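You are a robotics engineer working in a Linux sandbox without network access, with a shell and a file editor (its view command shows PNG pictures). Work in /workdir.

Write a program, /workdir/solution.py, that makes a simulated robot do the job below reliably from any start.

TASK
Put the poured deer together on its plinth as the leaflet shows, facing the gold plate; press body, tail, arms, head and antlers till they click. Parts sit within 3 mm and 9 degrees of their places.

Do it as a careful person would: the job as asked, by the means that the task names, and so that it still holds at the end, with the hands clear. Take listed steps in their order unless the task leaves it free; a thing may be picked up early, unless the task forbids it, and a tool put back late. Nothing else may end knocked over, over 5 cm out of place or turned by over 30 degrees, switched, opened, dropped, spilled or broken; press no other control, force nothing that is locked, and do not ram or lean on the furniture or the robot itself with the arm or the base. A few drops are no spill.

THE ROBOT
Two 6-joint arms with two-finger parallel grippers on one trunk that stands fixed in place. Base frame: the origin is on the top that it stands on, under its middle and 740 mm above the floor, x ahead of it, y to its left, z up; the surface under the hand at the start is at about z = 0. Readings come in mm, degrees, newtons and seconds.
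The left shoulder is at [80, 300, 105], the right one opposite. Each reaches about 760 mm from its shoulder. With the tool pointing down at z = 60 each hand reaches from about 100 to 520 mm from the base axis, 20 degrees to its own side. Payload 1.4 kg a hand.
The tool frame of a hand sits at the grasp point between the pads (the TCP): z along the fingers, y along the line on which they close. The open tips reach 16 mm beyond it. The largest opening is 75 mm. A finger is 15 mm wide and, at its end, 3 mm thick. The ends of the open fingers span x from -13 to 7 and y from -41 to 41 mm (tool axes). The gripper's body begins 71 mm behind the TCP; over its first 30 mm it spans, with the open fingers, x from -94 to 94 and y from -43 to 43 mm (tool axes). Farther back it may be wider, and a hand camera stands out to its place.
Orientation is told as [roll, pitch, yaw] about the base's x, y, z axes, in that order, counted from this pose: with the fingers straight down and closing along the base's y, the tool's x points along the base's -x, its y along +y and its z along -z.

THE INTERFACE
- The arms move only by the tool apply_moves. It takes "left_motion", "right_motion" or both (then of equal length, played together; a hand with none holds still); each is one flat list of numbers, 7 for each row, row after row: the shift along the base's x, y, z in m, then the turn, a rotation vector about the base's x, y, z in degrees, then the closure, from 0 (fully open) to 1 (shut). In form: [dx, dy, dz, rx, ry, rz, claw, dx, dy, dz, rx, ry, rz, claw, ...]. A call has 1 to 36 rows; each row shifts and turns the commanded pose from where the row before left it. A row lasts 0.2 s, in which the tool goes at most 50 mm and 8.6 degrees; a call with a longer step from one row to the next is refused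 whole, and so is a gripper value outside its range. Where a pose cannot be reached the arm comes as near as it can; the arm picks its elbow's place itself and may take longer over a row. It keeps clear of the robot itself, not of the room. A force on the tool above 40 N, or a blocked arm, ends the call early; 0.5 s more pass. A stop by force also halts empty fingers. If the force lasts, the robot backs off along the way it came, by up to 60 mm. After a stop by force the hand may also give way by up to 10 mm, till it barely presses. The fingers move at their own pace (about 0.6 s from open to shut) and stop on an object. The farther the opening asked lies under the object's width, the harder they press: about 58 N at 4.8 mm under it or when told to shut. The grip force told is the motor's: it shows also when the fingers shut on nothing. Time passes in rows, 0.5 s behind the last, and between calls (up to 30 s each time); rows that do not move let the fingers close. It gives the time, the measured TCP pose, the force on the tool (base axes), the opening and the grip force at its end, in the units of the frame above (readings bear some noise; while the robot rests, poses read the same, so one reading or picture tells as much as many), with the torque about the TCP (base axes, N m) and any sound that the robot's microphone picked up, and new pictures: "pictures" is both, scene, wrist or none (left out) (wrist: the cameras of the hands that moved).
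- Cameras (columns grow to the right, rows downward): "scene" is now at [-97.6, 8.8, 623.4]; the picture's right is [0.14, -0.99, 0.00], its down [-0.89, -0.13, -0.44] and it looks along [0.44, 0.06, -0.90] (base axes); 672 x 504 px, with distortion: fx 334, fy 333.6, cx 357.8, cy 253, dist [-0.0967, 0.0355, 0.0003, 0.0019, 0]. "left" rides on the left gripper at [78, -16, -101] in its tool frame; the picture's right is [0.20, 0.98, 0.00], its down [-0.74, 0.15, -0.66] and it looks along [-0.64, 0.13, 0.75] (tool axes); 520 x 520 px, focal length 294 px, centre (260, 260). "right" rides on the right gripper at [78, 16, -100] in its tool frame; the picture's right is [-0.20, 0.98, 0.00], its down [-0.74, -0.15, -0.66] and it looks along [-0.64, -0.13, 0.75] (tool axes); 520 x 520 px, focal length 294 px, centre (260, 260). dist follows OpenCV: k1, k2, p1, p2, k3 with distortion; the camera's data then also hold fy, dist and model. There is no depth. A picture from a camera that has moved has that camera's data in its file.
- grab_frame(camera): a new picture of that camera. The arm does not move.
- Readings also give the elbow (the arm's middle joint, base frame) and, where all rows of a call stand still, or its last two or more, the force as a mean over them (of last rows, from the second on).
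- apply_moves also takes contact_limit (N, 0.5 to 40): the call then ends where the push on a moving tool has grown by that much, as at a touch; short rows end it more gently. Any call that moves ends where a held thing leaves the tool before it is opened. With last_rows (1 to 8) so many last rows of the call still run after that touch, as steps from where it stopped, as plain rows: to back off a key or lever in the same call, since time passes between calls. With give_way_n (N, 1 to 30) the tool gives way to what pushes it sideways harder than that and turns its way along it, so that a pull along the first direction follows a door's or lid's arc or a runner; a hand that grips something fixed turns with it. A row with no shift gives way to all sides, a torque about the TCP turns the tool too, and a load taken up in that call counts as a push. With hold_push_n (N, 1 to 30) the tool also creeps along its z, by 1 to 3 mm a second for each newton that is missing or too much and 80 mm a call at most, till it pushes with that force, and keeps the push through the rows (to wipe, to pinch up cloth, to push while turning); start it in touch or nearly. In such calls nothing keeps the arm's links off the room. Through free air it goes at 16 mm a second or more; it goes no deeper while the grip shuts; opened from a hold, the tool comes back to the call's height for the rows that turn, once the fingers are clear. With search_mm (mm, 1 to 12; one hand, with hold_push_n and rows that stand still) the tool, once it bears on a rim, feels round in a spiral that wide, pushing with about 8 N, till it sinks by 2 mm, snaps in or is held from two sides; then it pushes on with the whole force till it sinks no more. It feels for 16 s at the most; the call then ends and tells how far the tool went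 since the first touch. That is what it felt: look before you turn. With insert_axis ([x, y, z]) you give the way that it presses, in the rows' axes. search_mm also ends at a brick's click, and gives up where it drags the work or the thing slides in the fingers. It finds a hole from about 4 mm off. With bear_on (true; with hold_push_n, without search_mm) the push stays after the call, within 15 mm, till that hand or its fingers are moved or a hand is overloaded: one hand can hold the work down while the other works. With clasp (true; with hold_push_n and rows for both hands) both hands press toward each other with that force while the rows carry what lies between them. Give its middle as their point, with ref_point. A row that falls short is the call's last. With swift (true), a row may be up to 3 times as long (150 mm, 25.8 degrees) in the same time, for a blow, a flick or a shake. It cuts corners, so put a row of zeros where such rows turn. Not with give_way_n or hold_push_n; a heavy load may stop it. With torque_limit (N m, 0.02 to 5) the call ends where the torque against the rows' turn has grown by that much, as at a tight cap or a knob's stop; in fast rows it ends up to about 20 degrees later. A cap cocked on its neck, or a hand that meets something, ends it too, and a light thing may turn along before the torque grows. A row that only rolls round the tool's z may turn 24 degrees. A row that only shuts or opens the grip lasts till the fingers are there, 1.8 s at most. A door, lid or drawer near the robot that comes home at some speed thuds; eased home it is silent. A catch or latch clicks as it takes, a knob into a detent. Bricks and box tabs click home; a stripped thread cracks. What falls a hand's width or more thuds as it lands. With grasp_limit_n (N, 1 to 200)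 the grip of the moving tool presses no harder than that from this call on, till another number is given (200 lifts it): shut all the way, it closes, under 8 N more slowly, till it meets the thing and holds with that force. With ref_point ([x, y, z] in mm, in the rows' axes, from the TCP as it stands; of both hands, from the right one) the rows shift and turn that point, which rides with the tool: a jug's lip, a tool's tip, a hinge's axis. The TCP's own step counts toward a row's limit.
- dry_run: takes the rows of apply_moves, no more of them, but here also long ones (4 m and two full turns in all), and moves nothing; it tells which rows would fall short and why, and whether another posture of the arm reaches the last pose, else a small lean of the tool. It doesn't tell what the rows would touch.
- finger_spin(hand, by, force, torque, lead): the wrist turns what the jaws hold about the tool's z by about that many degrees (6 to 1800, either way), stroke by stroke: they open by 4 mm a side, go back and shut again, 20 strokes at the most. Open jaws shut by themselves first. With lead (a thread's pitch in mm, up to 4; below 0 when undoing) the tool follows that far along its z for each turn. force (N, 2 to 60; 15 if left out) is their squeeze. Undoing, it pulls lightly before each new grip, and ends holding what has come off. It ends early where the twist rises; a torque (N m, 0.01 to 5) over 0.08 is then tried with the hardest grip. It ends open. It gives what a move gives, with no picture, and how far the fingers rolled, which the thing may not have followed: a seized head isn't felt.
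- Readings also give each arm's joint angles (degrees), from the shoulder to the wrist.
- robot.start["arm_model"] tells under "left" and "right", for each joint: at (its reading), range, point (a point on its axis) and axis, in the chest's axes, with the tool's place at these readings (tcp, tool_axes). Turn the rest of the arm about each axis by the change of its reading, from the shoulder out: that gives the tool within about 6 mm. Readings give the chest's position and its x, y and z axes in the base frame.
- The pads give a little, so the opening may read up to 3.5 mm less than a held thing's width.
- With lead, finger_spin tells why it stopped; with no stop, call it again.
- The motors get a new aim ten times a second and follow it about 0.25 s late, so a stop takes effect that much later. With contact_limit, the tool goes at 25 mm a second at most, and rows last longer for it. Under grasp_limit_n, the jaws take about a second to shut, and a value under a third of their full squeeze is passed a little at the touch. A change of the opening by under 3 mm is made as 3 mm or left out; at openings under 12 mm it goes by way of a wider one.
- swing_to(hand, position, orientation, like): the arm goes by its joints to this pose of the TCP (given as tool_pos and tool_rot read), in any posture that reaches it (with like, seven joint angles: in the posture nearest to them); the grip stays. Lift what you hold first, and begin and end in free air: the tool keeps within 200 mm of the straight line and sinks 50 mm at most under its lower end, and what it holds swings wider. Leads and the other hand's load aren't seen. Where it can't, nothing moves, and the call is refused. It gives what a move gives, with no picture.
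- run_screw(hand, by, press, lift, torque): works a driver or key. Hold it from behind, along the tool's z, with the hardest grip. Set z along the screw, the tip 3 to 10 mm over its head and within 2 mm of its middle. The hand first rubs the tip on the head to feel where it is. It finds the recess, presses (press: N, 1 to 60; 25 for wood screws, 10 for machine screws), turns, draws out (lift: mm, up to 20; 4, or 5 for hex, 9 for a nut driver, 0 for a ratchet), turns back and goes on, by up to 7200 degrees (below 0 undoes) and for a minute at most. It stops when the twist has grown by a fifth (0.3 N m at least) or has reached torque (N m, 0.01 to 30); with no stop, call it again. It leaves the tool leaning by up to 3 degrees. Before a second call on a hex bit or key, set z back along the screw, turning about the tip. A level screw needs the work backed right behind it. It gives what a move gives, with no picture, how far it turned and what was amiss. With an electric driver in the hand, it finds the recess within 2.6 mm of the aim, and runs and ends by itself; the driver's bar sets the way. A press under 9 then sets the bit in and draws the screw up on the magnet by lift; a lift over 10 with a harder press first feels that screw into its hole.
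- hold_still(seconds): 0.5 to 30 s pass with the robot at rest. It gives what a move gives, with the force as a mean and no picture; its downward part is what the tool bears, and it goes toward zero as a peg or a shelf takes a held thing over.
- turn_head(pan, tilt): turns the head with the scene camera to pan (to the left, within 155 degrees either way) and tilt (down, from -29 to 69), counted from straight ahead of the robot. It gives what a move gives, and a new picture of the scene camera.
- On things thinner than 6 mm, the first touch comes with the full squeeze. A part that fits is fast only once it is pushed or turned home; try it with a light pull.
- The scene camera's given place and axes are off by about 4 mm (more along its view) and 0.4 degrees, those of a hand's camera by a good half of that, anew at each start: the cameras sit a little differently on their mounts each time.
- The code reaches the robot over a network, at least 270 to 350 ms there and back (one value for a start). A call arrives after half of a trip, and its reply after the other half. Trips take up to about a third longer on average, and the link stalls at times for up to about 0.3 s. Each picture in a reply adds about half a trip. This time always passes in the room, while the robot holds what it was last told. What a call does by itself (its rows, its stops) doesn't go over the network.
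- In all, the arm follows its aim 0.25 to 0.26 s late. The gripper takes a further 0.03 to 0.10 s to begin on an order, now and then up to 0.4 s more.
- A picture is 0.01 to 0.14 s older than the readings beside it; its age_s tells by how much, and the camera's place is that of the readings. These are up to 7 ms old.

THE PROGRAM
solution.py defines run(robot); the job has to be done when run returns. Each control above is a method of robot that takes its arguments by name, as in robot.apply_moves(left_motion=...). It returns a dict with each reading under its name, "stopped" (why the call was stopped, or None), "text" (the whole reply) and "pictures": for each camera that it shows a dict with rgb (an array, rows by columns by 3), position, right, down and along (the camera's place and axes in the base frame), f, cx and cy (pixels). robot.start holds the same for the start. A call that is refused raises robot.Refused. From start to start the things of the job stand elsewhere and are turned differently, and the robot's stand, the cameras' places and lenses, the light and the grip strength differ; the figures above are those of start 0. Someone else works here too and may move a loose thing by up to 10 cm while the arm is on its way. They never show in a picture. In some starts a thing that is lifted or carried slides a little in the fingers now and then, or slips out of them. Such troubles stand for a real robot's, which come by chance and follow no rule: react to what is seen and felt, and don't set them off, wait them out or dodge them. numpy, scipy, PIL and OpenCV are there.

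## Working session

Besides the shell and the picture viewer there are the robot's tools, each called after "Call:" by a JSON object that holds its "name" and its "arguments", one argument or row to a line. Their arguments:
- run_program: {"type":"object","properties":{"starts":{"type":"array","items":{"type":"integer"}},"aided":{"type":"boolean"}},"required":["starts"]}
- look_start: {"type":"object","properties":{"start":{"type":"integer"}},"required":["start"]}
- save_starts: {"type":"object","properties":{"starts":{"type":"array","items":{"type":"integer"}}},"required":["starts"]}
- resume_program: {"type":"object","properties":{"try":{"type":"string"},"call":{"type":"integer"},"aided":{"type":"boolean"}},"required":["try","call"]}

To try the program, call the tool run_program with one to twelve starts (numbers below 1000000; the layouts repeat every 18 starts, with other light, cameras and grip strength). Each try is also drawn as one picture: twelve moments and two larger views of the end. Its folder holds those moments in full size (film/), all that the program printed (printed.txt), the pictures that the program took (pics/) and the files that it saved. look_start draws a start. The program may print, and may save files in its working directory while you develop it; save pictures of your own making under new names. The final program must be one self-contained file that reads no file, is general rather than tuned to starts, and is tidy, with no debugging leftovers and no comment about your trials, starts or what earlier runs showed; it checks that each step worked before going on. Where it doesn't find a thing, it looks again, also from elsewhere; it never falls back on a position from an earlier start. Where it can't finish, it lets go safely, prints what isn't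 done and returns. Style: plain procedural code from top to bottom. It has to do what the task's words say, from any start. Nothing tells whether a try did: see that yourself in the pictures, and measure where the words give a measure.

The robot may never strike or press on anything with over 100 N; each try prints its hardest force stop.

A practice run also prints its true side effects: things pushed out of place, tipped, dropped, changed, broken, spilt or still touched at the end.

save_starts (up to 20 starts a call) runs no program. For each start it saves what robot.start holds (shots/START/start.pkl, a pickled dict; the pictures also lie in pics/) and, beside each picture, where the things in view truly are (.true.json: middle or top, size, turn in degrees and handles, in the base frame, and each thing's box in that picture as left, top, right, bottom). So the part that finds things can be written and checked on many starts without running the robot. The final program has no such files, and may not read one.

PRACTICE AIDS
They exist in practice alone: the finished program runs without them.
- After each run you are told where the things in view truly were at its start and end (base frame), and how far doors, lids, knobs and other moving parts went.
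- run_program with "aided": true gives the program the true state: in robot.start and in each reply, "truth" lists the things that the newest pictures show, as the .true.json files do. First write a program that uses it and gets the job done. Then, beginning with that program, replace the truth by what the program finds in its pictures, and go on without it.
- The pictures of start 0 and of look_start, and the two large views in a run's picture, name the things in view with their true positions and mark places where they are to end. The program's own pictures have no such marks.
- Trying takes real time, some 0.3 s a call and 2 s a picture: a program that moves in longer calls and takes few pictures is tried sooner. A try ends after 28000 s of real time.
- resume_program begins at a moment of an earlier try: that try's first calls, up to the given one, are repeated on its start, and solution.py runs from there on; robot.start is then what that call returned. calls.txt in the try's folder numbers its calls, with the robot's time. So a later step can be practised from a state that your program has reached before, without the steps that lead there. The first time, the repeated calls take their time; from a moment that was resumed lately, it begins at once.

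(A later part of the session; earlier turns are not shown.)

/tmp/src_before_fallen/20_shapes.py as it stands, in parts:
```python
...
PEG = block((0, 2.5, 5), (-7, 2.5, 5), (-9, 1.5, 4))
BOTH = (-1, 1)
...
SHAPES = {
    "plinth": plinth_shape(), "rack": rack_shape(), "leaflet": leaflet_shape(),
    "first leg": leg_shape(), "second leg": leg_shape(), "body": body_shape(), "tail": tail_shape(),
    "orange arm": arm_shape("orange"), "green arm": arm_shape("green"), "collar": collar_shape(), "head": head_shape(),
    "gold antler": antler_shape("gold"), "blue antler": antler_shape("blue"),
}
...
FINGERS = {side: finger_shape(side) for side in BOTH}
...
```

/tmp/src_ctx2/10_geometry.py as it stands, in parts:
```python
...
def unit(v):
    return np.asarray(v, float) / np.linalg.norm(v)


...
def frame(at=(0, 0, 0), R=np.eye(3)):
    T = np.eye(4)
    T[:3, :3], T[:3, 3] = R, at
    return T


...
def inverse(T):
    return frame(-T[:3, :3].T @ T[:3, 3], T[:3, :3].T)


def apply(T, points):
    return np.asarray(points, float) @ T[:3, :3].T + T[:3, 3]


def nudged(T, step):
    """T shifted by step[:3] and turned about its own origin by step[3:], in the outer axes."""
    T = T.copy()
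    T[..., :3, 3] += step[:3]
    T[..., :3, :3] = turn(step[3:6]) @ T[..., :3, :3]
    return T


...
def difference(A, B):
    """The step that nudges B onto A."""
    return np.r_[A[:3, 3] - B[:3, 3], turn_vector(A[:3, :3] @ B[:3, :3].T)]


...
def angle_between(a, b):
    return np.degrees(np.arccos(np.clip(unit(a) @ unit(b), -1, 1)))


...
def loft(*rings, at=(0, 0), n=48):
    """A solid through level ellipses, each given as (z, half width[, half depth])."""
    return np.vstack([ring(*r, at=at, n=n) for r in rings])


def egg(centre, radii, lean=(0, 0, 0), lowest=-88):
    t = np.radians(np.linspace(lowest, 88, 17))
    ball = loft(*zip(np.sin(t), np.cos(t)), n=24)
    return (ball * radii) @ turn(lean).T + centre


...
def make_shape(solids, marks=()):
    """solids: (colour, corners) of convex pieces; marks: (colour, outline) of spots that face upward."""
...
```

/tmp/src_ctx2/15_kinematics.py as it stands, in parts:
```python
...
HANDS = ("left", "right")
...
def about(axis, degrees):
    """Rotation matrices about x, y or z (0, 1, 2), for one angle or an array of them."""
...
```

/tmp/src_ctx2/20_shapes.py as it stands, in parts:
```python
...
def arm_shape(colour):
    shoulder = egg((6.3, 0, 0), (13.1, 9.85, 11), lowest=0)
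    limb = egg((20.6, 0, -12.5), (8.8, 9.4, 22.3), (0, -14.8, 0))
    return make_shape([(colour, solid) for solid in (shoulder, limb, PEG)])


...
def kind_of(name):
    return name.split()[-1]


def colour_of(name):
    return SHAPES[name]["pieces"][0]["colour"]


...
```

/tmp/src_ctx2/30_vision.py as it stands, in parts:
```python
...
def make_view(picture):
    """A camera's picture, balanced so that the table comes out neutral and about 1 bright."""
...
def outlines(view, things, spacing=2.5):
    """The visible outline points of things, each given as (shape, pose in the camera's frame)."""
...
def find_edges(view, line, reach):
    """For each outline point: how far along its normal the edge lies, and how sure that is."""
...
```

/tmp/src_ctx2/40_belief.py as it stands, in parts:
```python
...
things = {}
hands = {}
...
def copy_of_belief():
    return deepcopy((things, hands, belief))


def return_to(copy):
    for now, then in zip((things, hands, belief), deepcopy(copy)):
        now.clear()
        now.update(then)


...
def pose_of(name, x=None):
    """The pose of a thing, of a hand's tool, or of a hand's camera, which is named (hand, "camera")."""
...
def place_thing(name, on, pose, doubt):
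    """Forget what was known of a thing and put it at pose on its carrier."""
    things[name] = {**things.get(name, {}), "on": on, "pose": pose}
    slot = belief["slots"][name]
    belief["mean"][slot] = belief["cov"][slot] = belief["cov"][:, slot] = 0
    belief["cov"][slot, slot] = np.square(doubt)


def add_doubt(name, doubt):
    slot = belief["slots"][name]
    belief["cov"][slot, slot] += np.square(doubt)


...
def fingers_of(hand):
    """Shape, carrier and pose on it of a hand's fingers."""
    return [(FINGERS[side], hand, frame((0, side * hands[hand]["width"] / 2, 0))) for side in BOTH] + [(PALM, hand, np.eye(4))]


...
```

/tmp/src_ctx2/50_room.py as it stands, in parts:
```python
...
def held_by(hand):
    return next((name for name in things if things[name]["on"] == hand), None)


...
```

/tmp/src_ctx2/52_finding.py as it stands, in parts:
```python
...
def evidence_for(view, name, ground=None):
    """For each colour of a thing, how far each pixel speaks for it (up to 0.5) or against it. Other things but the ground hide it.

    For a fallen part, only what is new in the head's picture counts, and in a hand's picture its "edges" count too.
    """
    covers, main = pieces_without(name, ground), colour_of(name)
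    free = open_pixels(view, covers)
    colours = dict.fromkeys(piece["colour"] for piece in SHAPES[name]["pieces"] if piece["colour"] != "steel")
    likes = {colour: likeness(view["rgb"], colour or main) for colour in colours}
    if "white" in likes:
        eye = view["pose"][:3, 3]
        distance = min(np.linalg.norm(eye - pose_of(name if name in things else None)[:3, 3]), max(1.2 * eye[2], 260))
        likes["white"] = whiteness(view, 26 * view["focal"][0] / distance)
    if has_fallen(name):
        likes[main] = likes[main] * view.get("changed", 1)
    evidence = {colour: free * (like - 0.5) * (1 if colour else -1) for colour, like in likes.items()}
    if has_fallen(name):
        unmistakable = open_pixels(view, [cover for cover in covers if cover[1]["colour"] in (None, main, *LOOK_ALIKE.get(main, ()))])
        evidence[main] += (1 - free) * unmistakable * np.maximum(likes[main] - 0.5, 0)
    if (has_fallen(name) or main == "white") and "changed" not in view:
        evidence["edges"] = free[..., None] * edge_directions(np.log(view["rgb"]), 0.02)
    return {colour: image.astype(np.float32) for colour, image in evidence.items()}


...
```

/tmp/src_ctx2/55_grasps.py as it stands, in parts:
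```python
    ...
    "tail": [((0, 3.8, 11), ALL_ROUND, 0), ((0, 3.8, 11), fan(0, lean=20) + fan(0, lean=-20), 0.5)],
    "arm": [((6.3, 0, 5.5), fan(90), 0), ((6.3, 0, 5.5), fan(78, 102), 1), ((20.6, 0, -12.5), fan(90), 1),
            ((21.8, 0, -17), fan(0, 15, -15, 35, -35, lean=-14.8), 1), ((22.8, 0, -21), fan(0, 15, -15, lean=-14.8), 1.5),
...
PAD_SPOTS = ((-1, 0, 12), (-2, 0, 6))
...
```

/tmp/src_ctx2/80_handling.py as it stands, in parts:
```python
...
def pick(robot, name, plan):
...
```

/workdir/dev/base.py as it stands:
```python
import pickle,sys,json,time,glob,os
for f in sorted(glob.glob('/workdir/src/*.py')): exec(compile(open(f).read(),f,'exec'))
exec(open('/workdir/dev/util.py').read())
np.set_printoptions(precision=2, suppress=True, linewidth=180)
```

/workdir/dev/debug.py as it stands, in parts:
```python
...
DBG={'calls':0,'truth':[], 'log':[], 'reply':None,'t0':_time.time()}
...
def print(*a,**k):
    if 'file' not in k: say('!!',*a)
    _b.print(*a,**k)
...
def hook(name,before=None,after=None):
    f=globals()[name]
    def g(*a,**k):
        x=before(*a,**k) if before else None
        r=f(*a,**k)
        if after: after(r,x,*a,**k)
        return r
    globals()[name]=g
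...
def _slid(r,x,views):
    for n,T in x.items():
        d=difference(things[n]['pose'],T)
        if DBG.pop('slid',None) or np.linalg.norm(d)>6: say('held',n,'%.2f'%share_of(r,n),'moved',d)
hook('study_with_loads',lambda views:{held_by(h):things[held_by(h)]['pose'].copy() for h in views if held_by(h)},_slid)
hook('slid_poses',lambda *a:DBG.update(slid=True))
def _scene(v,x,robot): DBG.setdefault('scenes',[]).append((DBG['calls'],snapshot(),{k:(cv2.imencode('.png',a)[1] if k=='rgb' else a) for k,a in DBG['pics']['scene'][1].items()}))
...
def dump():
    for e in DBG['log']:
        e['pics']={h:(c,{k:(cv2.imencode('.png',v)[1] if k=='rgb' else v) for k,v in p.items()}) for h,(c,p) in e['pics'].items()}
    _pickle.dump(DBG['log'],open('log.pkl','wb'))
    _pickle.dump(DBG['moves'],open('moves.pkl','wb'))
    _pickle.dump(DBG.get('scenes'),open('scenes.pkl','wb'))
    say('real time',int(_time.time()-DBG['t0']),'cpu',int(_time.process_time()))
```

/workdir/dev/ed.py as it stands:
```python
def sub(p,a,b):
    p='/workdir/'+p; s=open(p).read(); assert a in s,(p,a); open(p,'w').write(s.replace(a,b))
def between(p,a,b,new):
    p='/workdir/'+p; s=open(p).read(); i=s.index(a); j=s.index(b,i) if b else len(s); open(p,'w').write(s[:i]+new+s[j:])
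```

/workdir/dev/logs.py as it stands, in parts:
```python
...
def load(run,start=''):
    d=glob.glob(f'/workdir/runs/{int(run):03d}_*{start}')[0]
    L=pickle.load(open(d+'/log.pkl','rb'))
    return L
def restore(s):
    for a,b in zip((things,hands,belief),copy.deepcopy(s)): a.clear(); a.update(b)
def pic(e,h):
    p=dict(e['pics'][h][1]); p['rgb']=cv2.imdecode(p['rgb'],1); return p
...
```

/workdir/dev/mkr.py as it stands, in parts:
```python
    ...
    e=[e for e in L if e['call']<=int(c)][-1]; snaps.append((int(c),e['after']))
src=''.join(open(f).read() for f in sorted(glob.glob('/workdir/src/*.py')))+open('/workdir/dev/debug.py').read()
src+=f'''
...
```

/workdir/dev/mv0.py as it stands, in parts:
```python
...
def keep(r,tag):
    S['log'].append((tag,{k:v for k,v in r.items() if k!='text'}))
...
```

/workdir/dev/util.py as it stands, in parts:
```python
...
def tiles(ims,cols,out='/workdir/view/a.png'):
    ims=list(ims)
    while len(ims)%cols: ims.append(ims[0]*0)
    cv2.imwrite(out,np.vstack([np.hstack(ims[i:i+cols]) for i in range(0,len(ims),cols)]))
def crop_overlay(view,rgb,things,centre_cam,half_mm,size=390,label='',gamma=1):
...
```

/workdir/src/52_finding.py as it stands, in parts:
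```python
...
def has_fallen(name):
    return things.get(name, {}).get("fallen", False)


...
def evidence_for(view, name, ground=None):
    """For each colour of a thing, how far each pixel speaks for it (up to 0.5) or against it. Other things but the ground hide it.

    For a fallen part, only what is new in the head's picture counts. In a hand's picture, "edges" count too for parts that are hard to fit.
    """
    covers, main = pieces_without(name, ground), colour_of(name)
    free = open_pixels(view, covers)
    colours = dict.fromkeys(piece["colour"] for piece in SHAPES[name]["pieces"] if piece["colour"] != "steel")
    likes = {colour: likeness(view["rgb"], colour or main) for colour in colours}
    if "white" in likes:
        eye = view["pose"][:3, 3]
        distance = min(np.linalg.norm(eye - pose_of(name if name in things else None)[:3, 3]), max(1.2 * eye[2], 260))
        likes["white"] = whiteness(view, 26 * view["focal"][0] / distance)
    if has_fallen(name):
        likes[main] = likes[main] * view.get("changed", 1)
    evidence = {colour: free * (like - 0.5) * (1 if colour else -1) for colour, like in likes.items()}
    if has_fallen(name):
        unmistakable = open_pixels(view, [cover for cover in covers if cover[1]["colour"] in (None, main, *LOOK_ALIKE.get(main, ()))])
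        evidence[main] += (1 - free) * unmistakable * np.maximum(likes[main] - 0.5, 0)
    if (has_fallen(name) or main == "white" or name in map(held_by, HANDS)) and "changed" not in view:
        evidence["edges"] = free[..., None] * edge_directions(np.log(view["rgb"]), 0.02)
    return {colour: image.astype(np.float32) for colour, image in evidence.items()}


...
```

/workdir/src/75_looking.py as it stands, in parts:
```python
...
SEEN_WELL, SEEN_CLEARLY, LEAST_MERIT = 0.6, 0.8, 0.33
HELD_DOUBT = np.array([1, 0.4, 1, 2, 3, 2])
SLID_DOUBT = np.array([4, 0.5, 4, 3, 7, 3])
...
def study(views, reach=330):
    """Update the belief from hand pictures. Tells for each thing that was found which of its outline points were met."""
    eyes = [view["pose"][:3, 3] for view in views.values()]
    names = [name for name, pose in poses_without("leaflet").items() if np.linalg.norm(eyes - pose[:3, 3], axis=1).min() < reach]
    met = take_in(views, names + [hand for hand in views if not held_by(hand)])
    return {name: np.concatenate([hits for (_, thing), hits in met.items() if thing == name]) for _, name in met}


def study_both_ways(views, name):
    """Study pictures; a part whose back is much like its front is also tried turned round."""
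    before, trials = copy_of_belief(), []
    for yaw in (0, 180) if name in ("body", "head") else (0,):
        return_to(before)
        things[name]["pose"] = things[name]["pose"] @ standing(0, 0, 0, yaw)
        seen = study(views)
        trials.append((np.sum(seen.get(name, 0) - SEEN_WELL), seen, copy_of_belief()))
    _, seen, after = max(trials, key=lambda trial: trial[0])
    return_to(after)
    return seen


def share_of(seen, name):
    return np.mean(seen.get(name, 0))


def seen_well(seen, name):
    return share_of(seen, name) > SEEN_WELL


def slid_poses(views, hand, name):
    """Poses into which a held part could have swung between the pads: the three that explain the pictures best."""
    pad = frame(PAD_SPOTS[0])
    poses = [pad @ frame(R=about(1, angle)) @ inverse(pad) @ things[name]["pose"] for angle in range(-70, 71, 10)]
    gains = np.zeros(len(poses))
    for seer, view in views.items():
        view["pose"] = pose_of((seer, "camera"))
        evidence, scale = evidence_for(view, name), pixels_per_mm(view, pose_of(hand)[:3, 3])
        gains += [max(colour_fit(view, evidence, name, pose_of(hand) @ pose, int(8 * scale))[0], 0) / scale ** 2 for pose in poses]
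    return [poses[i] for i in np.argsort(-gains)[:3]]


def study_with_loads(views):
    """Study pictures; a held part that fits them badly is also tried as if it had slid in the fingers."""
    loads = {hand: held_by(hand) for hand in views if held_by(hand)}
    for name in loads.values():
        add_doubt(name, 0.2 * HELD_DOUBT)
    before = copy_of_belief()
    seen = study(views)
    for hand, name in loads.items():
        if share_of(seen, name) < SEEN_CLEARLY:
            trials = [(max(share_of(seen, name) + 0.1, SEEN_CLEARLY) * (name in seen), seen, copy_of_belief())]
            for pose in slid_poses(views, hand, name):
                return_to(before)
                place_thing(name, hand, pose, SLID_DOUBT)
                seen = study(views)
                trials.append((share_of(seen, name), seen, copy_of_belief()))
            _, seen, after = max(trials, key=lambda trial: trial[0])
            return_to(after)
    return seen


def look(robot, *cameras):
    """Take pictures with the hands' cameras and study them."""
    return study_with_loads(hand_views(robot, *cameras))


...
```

```bash
cd /workdir && export OMP_NUM_THREADS=1 OPENBLAS_NUM_THREADS=1 && cat > dev/refit.py <<'E'
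exec(open('/workdir/dev/logs.py').read())
kind=sys.argv[1]
def gather():
    out=[]
    for d in sorted(glob.glob('/workdir/runs/02[678]_*')):
        if not os.path.exists(d+'/log.pkl'): continue
        for e in pickle.load(open(d+'/log.pkl','rb')):
            for n,m in e['met'].items():
                if isinstance(n,str) and kind_of(n)==kind and m.mean()>0.85:
                    restore(e['after'])
                    for h in e['pics']:
                        B=inverse(pose_of((h,'camera'))); T=B@pose_of(n)
                        if np.linalg.norm(T[:3,3])>190: continue
                        items=[(k,B@pose_of(k)) for k in things if k not in(n,'leaflet')]
                        fing=[(s,B@pose_of(hh)@X) for hh in HANDS for s,_,X in fingers_of(hh)]
                        out.append({'pic':e['pics'][h][1],'T':T,'name':n,'others':items,'widths':{hh:(B@pose_of(hh),hands[hh]['width']) for hh in HANDS},'tag':(d[-12:],e['call'],h)})
    return out
f=f'/tmp/views_{kind}.pkl'
if not os.path.exists(f): pickle.dump(gather(),open(f,'wb'))
V=pickle.load(open(f,'rb')); print(len(V),'views')
# spread over viewing directions
dirs=np.array([unit(inverse(v['T'])[:3,3]) for v in V]); pick=[0]
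while len(pick)<min(110,len(V)): pick.append(int(np.argmin((dirs@dirs[pick].T).max(1))))
V=[V[i] for i in pick]
for v in V:
    p=dict(v['pic']); p['rgb']=cv2.imdecode(p['rgb'],1); v['raw']=p['rgb']; v['view']=make_view(p); v['T0']=v['T'].copy()
    v['cover']=[(SHAPES[k],T) for k,T in v['others']]+[(FINGERS[s],T@frame((0,s*w/2,0))) for T,w in v['widths'].values() for s in BOTH]
if kind=='arm':
    P=dict(sx=6.3,sa=13.1,sb=9.85,sc=11,lx=20.6,lz=-12.5,la=8.8,lb=9.4,lc=22.3,lean=-14.8,low=-65)
    def solids(P): return [egg((P['sx'],0,0),(P['sa'],P['sb'],P['sc']),lowest=0),egg((P['lx'],0,P['lz']),(P['la'],P['lb'],P['lc']),(0,P['lean'],0),lowest=P['low']),PEG]
else:
    P=dict(r=7,h=8,r2=4.35,h2=11,x0=5.2,z0=25.3,l0=19.4,a0=14.1,w0=4.1,x1=12.7,z1=23.3,l1=10.7,a1=61.4,w1=4.1,x2=1.1,z2=33.9,l2=8.3,a2=-34.5,w2=4.1)
    def solids(P): return [loft((0,P['r']),(P['h'],P['r']),(P['h2'],P['r2']),n=24)]+[egg((P[f'x{i}'],0,P[f'z{i}']),(P[f'w{i}'],P[f'w{i}'],P[f'l{i}']),(0,P[f'a{i}'],0)) for i in range(3)]+[PEG]
if len(sys.argv)>2: exec(open(sys.argv[2]).read())
keys=list(P); P0=dict(P)
for reach in (5,4,3,3,2,2,2):
    C=np.vstack(solids(P)); dC=[(np.vstack(solids({**P,k:P[k]+0.01}))-C)/0.01 for k in keys]
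    shp={n:make_shape([(colour_of(n),s) for s in solids(P)]) for n in {v['name'] for v in V}}
    H=np.eye(len(keys))/9; g=np.array([(P0[k]-P[k])/9 for k in keys]); keep=[]; shares=[]
    for v in V:
        l=outlines(v['view'],[(shp[v['name']],v['T'])]+v['cover'])
        if l is None: continue
        l={k:c[l['thing']==0] for k,c in l.items()}
        if len(l['a'])<12: continue
        off,sure=find_edges(v['view'],l,reach); w=np.sqrt(sure/(1+(off/max(0.6,reach/3))**2)); p=l['point']; n=l['normal']
        shares.append(((sure>0.3)&(np.abs(off)<1.2)).mean())
        pull=np.c_[n,-(n*p[:,:2]).sum(1)/p[:,2]]*v['view']['focal'][0]/p[:,2:]
        A=np.c_[pull,np.cross(p-v['T'][:3,3],pull)*np.pi/180,np.ones(len(p))]*w[:,None]
        S=np.stack([(pull*((d[l['a']]*(1-l['share'][:,None])+d[l['b']]*l['share'][:,None])@v['T'][:3,:3].T)).sum(1) for d in dC],1)*w[:,None]; b=off*w
        pr=1/np.array([1,1,1,3,3,3,0.15])**2; AA=A.T@A+np.diag(pr); Ab=A.T@b+pr*np.r_[difference(v['T0'],v['T']),0]
        X=np.linalg.solve(AA,np.c_[A.T@S,Ab]); H+=S.T@S-S.T@A@X[:,:-1]; g+=S.T@b-S.T@A@X[:,-1]; keep.append((v,X))
    d=np.linalg.solve(H,g)
    for k,x in zip(keys,d): P[k]+=x
    for v,X in keep: v['T']=nudged(v['T'],(X[:,-1]-X[:,:-1]@d)[:6])
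    print(reach,round(np.mean(shares),3),{k:round(float(x),2) for k,x in P.items()},flush=True)
print('sd',np.sqrt(np.diag(np.linalg.inv(H))))
shp={n:make_shape([(colour_of(n),s) for s in solids(P)]) for n in {v['name'] for v in V}}
tiles([crop_overlay(v['view'],v['raw'],[(shp[v['name']],v['T'])]+v['cover'],apply(v['T'],(C.min(0)+C.max(0))/2),32,300,str(v['tag'][1])) for v in V[:20]],5)
E
time python dev/refit.py arm
```

```text
683 views
5 0.889 {'sx': 6.49, 'sa': 13.47, 'sb': 10.0, 'sc': 10.87, 'lx': 20.63, 'lz': -12.84, 'la': 8.55, 'lb': 9.54, 'lc': 22.48, 'lean': -14.96, 'low': -63.94}
4 0.947 {'sx': 6.52, 'sa': 13.56, 'sb': 10.03, 'sc': 10.87, 'lx': 20.67, 'lz': -12.83, 'la': 8.53, 'lb': 9.55, 'lc': 22.51, 'lean': -15.15, 'low': -63.69}
3 0.956 {'sx': 6.52, 'sa': 13.56, 'sb': 10.03, 'sc': 10.86, 'lx': 20.67, 'lz': -12.85, 'la': 8.52, 'lb': 9.55, 'lc': 22.51, 'lean': -15.1, 'low': -63.68}
3 0.953 {'sx': 6.52, 'sa': 13.57, 'sb': 10.04, 'sc': 10.86, 'lx': 20.68, 'lz': -12.85, 'la': 8.52, 'lb': 9.56, 'lc': 22.52, 'lean': -15.13, 'low': -63.58}
2 0.963 {'sx': 6.52, 'sa': 13.59, 'sb': 10.04, 'sc': 10.87, 'lx': 20.69, 'lz': -12.85, 'la': 8.53, 'lb': 9.56, 'lc': 22.51, 'lean': -15.07, 'low': -63.62}
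2 0.962 {'sx': 6.53, 'sa': 13.6, 'sb': 10.05, 'sc': 10.87, 'lx': 20.69, 'lz': -12.86, 'la': 8.53, 'lb': 9.56, 'lc': 22.51, 'lean': -15.06, 'low': -63.65}
2 0.961 {'sx': 6.52, 'sa': 13.59, 'sb': 10.04, 'sc': 10.87, 'lx': 20.68, 'lz': -12.87, 'la': 8.53, 'lb': 9.56, 'lc': 22.51, 'lean': -15.02, 'low': -63.69}
sd [0.06 0.06 0.03 0.06 0.06 0.1  0.03 0.03 0.06 0.27 0.57]Traceback (most recent call last):
  File "/workdir/dev/refit.py", line 58, in <module>
    tiles([crop_overlay(v['view'],v['raw'],[(shp[v['name']],v['T'])]+v['cover'],apply(v['T'],(C.min(0)+C.max(0))/2),32,300,str(v['tag'][1])) for v in V[:20]],5)
           ~~~~~~~~~~~~^^^^^^^^^^^^^^^^^^^^^^^^^^^^^^^^^^^^^^^^^^^^^^^^^^^^^^^^^^^^^^^^^^^^^^^^^^^^^^^^^^^^^^^^^^^^^^^^^^^^^^^^^^^^^^^^^^^^^
  File "<string>", line 11, in crop_overlay
cv2.error: OpenCV(4.12.0) /io/opencv/modules/imgproc/src/resize.cpp:4208: error: (-215:Assertion failed) !ssize.empty() in function 'resize'


real	0m45.172s
user	0m42.450s
sys	0m2.347s
```

View /workdir/view/a.png

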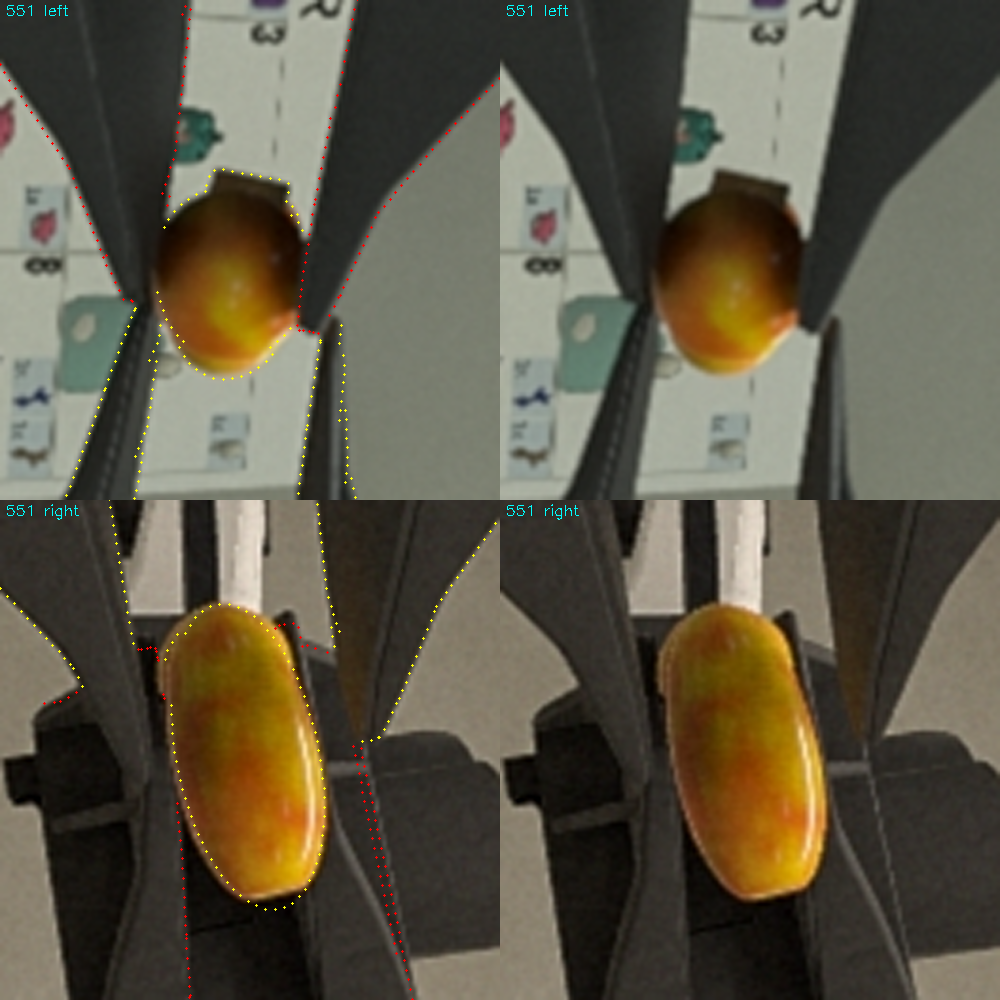

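```bash
cd /workdir && export OMP_NUM_THREADS=1 OPENBLAS_NUM_THREADS=1 && python - <<'E'
exec(open('dev/ed.py').read())
sub('dev/refit.py',"# spread over viewing directions","""V=[v for v in V if v['T'][2,3]>60 and np.abs(v['T'][:2,3]/v['T'][2,3]).max()<0.7]
# spread over viewing directions""")
E
python dev/refit.py arm | tail -2
```

```text
2 0.955 {'sx': 6.55, 'sa': 13.62, 'sb': 10.03, 'sc': 10.88, 'lx': 20.72, 'lz': -12.86, 'la': 8.58, 'lb': 9.54, 'lc': 22.48, 'lean': -15.02, 'low': -63.44}
sd [0.06 0.06 0.03 0.05 0.05 0.09 0.02 0.03 0.06 0.24 0.52]
```

View /workdir/view/a.png

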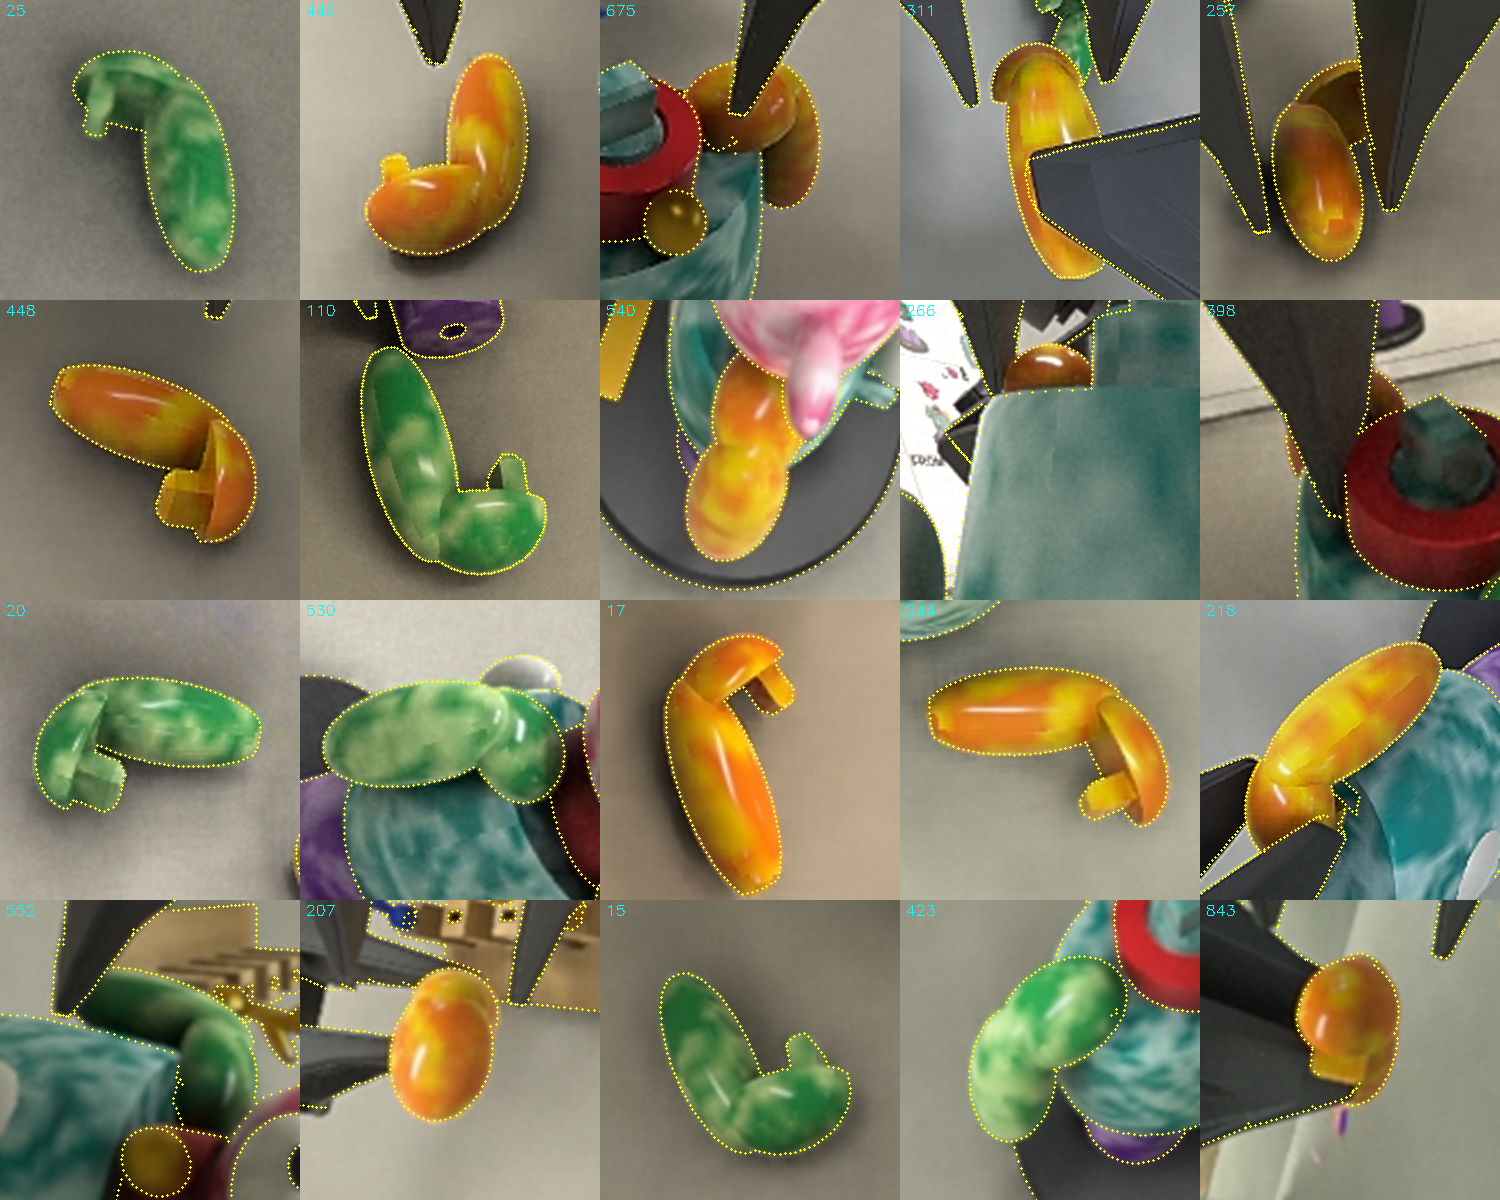

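```bash
cd /workdir && export OMP_NUM_THREADS=1 OPENBLAS_NUM_THREADS=1 && python - <<'E'
exec(open('dev/ed.py').read())
sub('src/20_shapes.py',"egg((6.3, 0, 0), (13.1, 9.85, 11), lowest=0)","egg((6.5, 0, 0), (13.55, 10, 10.9), lowest=0)")
sub('src/20_shapes.py',"egg((20.6, 0, -12.5), (8.8, 9.4, 22.3), (0, -14.8, 0))","egg((20.7, 0, -12.9), (8.55, 9.5, 22.5), (0, -15, 0), lowest=-63.5)")
s=open('src/55_grasps.py').read().replace('(6.3, 0, 5.5)','(6.5, 0, 5.5)').replace('(20.6, 0, -12.5)','(20.7, 0, -12.9)').replace('-14.8','-15'); open('src/55_grasps.py','w').write(s)
E
python dev/refit.py antler | tail -4
```

```text
2 0.951 {'r': 7.1, 'h': 8.12, 'r2': 4.48, 'h2': 11.01, 'x0': 5.15, 'z0': 25.13, 'l0': 19.57, 'a0': 14.02, 'w0': 4.21, 'x1': 12.63, 'z1': 23.24, 'l1': 10.78, 'a1': 61.4, 'w1': 4.1, 'x2': 1.1, 'z2': 33.78, 'l2': 8.44, 'a2': -33.27, 'w2': 4.13}
2 0.949 {'r': 7.11, 'h': 8.13, 'r2': 4.47, 'h2': 11.03, 'x0': 5.15, 'z0': 25.14, 'l0': 19.6, 'a0': 14.02, 'w0': 4.21, 'x1': 12.63, 'z1': 23.25, 'l1': 10.79, 'a1': 61.45, 'w1': 4.11, 'x2': 1.12, 'z2': 33.79, 'l2': 8.46, 'a2': -33.31, 'w2': 4.13}
2 0.951 {'r': 7.11, 'h': 8.14, 'r2': 4.45, 'h2': 11.04, 'x0': 5.15, 'z0': 25.14, 'l0': 19.61, 'a0': 14.03, 'w0': 4.21, 'x1': 12.63, 'z1': 23.26, 'l1': 10.79, 'a1': 61.44, 'w1': 4.11, 'x2': 1.14, 'z2': 33.79, 'l2': 8.47, 'a2': -33.39, 'w2': 4.13}
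sd [0.02 0.09 0.17 0.15 0.09 0.13 0.14 0.24 0.02 0.14 0.1  0.14 0.41 0.02 0.14 0.11 0.12 0.6  0.02]
```

View /workdir/view/a.png

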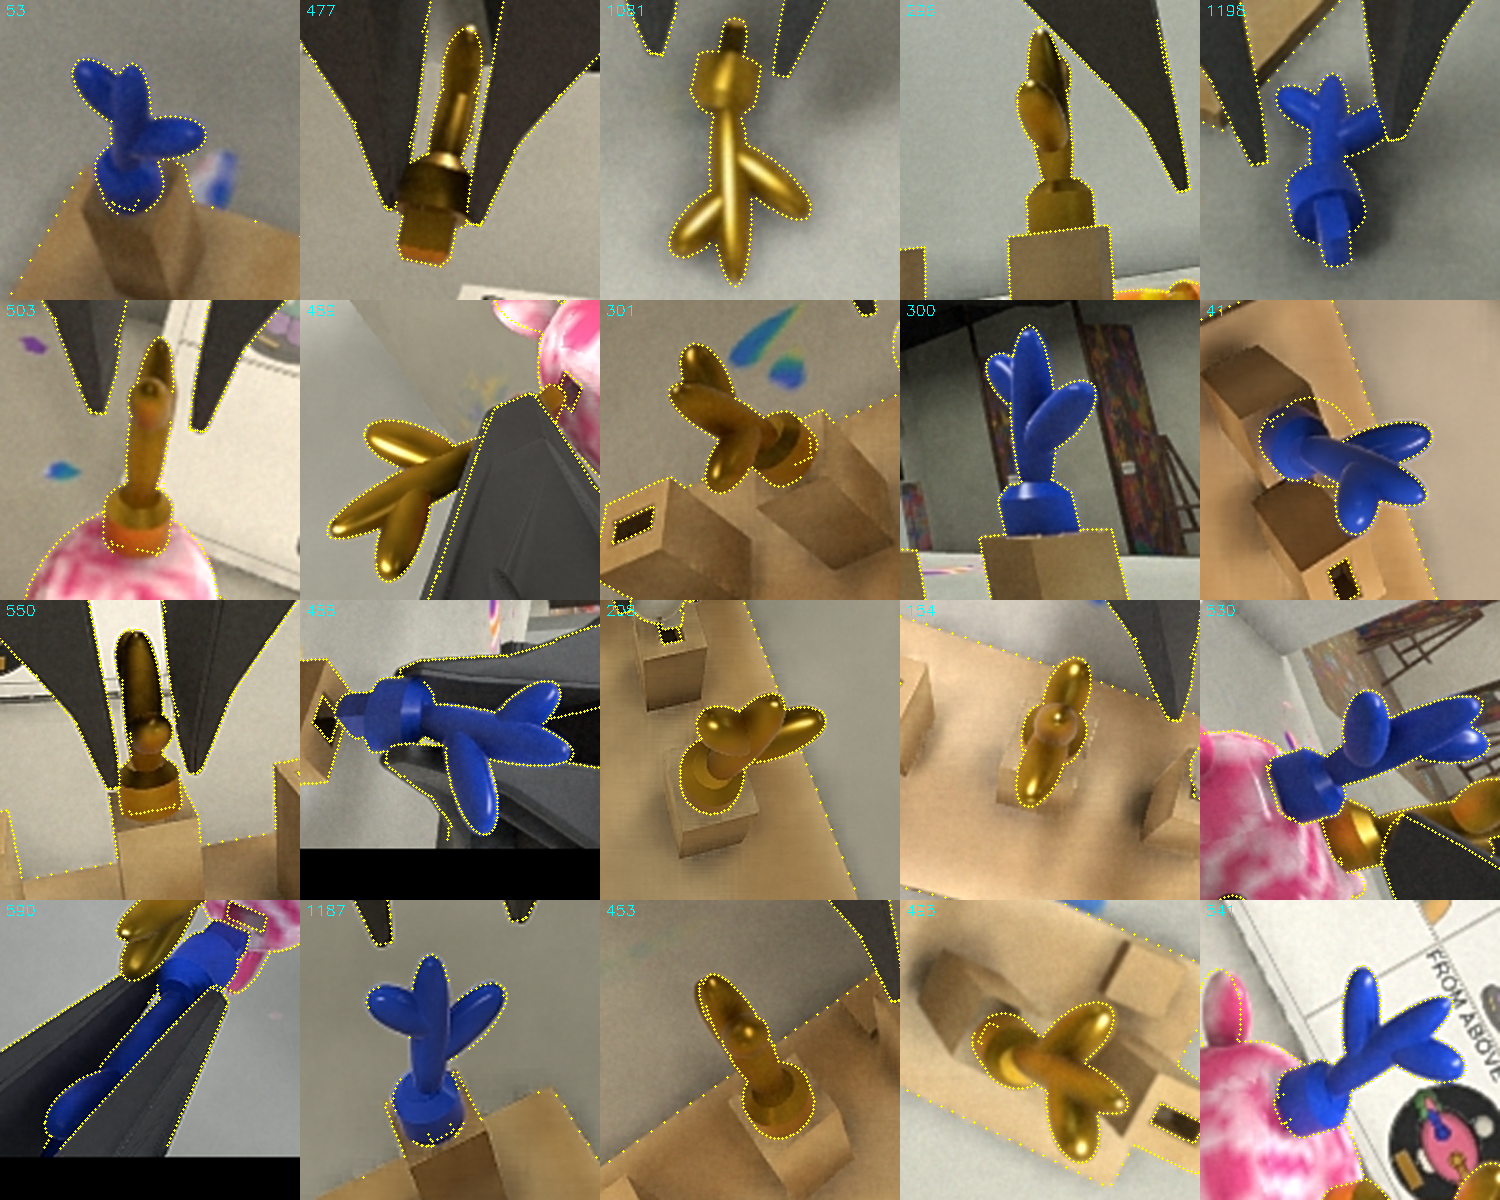

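```bash
cd /workdir && export OMP_NUM_THREADS=1 OPENBLAS_NUM_THREADS=1 && python - <<'E'
exec(open('dev/ed.py').read())
between('src/75_looking.py','def slid_poses','def look(','''def study_with_loads(views):
    """Study pictures; a held part that fits them badly is also tried as if it had swung between the pads."""
    loads, pad = {hand: held_by(hand) for hand in views if held_by(hand)}, frame(PAD_SPOTS[0])
    for name in loads.values():
        add_doubt(name, 0.2 * HELD_DOUBT)
    before = copy_of_belief()
    seen = study(views)
    for hand, name in loads.items():
        if share_of(seen, name) < SEEN_CLEARLY:
            trials = [(1.25 * merit_of(seen, name) + 3 * (name in seen), seen, copy_of_belief())]
            for angle in (0, -25, 25, -50, 50):
                return_to(before)
                place_thing(name, hand, pad @ frame(R=about(1, angle)) @ inverse(pad) @ things[name]["pose"], SLID_DOUBT)
                seen = study(views)
                trials.append((merit_of(seen, name), seen, copy_of_belief()))
            _, seen, after = max(trials, key=lambda trial: trial[0])
            return_to(after)
    return seen


''')
sub('src/75_looking.py','''def seen_well(''','''def merit_of(seen, name):
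    return np.sum(seen.get(name, 0) - SEEN_WELL)


def seen_well(''')
sub('src/75_looking.py','trials.append((np.sum(seen.get(name, 0) - SEEN_WELL), seen, copy_of_belief()))','trials.append((merit_of(seen, name), seen, copy_of_belief()))')
sub('src/52_finding.py','''    if (has_fallen(name) or main == "white" or name in map(held_by, HANDS)) and "changed" not in view:''','''    if (has_fallen(name) or main == "white") and "changed" not in view:''')
sub('src/52_finding.py','''For a fallen part, only what is new in the head's picture counts. In a hand's picture, "edges" count too for parts that are hard to fit.''','''For a fallen part, only what is new in the head's picture counts, and in a hand's picture its "edges" count too.''')
sub('dev/debug.py',"if DBG.pop('slid',None) or np.linalg.norm(d)>6:","if share_of(r,n)<0.8 or np.linalg.norm(d)>6:")
sub('dev/debug.py',"hook('slid_poses',lambda *a:DBG.update(slid=True))","")
E
cat > dev/bslid.py <<'E'
exec(open('/workdir/dev/logs.py').read())
f='/tmp/held.pkl'
if not os.path.exists(f):
    out=[]; rng=np.random.default_rng(0)
    for d in sorted(glob.glob('/workdir/runs/02[678]_*')):
        if not os.path.exists(d+'/log.pkl'): continue
        for e in pickle.load(open(d+'/log.pkl','rb')):
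            restore(e['before']); loads=[held_by(h) for h in e['pics'] if held_by(h)]
            if loads and not e.get('fallen') and loads[0] in e['met'] and rng.random()<0.12: out.append({**e,'name':loads[0],'run':d[-12:]})
    pickle.dump(out,open(f,'wb'))
E_=pickle.load(open(f,'rb')); part=int(sys.argv[1]); rng=np.random.default_rng(part); pad=frame(PAD_SPOTS[0])
for e in E_[part::int(sys.argv[2])]:
    name=e['name']; views={h:make_view(pic(e,h)) for h in e['pics']}
    restore(e['before']); t0=time.time(); T0=things[name]['pose'].copy(); seen=study_with_loads(views); T=things[name]['pose'].copy(); t1=time.time()-t0
    def err(A,B):
        d=difference(A,B); return '%4.1f/%2.0f'%(np.linalg.norm(d[:3]),angle_between(A[:3,2],B[:3,2]) if kind_of(name)=='leg' else np.linalg.norm(d[3:]))
    line=f"{e['run']} {e['call']:4d} {name:11s} {len(views)} {share_of(seen,name):.2f} {err(T,T0)} {t1:2.0f}s"
    for a in (rng.choice([-1,1])*12,rng.choice([-1,1])*30):
        restore(e['before']); things[name]['pose']=frame(rng.normal(0,1.5,3)*(1,0,1))@pad@frame(R=about(1,a))@inverse(pad)@things[name]['pose']
        seen=study_with_loads(views); line+=f" | {a:3d} {share_of(seen,name):.2f} {err(things[name]['pose'],T)}"
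    print(line,flush=True)
E
timeout 100 python dev/bslid.py 0 1000; python -c "
import pickle;print(len(pickle.load(open('/tmp/held.pkl','rb'))))"; (timeout 450 python dev/bslid.py 0 4 > /tmp/s0.txt &) ; timeout 450 python dev/bslid.py 1 4 > /tmp/s1.txt; sleep 2; cat /tmp/s0.txt /tmp/s1.txt
```

```text
s/026_start0   89 first leg   2 0.90  0.6/ 1  1s |  12 0.91  0.5/ 0 |  30 0.91  0.3/ 1
75
s/026_start0   89 first leg   2 0.90  0.6/ 1  1s |  12 0.91  0.5/ 0 |  30 0.91  0.3/ 1
s/026_start0  227 orange arm  2 0.92  0.7/ 1  1s |  12 0.86  0.7/ 4 |  30 0.90  0.2/ 0
s/026_start1   65 first leg   1 0.93  0.6/ 1  1s |  12 0.94  0.4/ 1 |  30 0.92  0.2/ 0
s/026_start1  383 collar      1 0.97  0.3/ 2  0s | -12 0.88  2.3/ 4 | -30 0.97  1.4/ 2
s/026_start1  461 gold antler 2 0.86  0.7/ 1  2s | -12 0.88  1.9/ 0 |  30 0.88  0.1/ 1
/026_start10  191 body        1 0.93  0.4/ 1  0s | -12 0.92  0.1/ 0 | -30 0.92  0.0/ 0
s/026_start4   99 second leg  1 0.93  0.6/ 0  0s |  12 0.93  1.1/ 0 |  30 0.91  0.5/ 0
s/026_start4  242 orange arm  1 1.00  0.3/ 2  1s | -12 0.88  1.6/ 6 |  30 1.00  0.2/ 1
s/026_start4  590 blue antler 1 0.97  0.1/ 0  1s |  12 0.99  0.3/ 0 | -30 0.97  0.1/ 0
s/026_start5  362 collar      1 0.99  0.0/ 1  1s |  12 0.84  0.5/ 4 |  30 0.97  2.0/ 3
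s/026_start7  176 tail        1 1.00  0.3/ 1  0s |  12 1.00  3.4/11 |  30 1.00  7.9/28
s/026_start7  302 orange arm  1 0.93  1.0/ 1  1s | -12 0.93  0.3/ 0 | -30 0.95  1.0/ 0
/028_start12  134 second leg  1 0.96  0.5/ 0  0s |  12 0.96  0.4/ 1 |  30 0.97  0.4/ 0
/028_start13  532 tail        2 0.92  0.1/ 0  1s | -12 0.91  2.4/12 |  30 0.89  0.3/ 2
/028_start16  194 second leg  2 0.94  0.3/ 0  1s | -12 0.85  0.4/ 1 | -30 0.94  0.1/ 0
/028_start16  567 orange arm  1 0.83  0.5/ 4  1s | -12 0.88  3.5/ 9 |  30 0.89  2.7/ 8
/028_start16  837 orange arm  1 1.00  0.7/ 1  0s | -12 0.96  2.7/ 2 |  30 0.99  1.1/ 1
/028_start16 1064 head        1 0.72  0.2/ 0  4s | -12 0.64  0.4/ 1 | -30 0.74  0.0/ 0
s/028_start6  186 body        1 0.97  1.4/ 0  0s | -12 0.61  3.0/12 | -30 0.84  0.7/ 2
s/026_start0   91 first leg   2 0.93  0.3/ 0  1s | -12 0.94  0.4/ 1 |  30 0.93  0.5/ 1
s/026_start0  398 head        1 0.72  0.2/ 0  7s | -12 0.00  7.0/37 | -30 0.68  0.2/ 0
s/026_start1  107 second leg  1 0.98  0.5/ 1  0s | -12 0.86  0.6/ 2 | -30 0.98  0.1/ 0
s/026_start1  394 collar      2 0.98  0.1/ 0  1s | -12 0.98  0.1/ 1 | -30 0.98  0.1/ 0
/026_start10  111 first leg   2 0.92  0.4/ 0  1s |  12 0.91  0.1/ 0 | -30 0.91  0.1/ 0
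/026_start10  420 collar      2 0.91  0.2/ 0  2s | -12 0.92  0.6/ 3 | -30 0.92  0.1/ 0
s/026_start4  103 second leg  1 0.86  0.1/ 0  1s |  12 0.88  0.1/ 0 | -30 0.87  0.1/ 0
s/026_start4  344 collar      1 0.99  0.1/ 1  1s | -12 0.91  1.4/ 6 |  30 0.99  0.6/ 1
s/026_start5  139 body        1 0.97  0.1/ 0  1s |  12 0.79  1.6/ 6 |  30 0.92  0.7/ 2
s/026_start5  447 gold antler 1 0.71  0.2/ 1  8s | -12 0.68  1.7/ 3 |  30 0.78  0.5/ 1
s/026_start7  191 orange arm  1 0.98  1.1/ 1  0s | -12 0.96  2.3/ 1 | -30 0.99  1.2/ 1
s/026_start7  400 green arm   1 1.00  0.2/ 1  1s |  12 0.97  1.8/ 3 |  30 0.99  0.1/ 0
/028_start13  260 body        2 0.73  0.4/ 1 24s | -12 0.74  1.8/ 3 | -30 0.76  0.3/ 0
/028_start13  756 green arm   2 0.90  1.4/ 8 24s |  12 0.89  0.7/ 1 | -30 0.87  0.4/ 0
/028_start16  255 body        1 0.88  1.2/ 1  0s | -12 0.73  1.4/ 1 |  30 0.89  0.1/ 0
/028_start16  591 orange arm  2 0.86  0.5/ 4 10s |  12 0.85  0.2/ 1 |  30 0.85  0.3/ 1
/028_start16  868 orange arm  2 0.99  0.7/ 1  3s |  12 0.98  0.4/ 3 |  30 0.83  5.4/30
s/028_start6  107 first leg   2 0.94  0.3/ 0  3s | -12 0.95  0.6/ 1 |  30 0.94  0.1/ 0
s/028_start6  409 tail        1 1.00  0.3/ 0  1s | -12 1.00  1.6/10 | -30 0.94  5.9/29
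```

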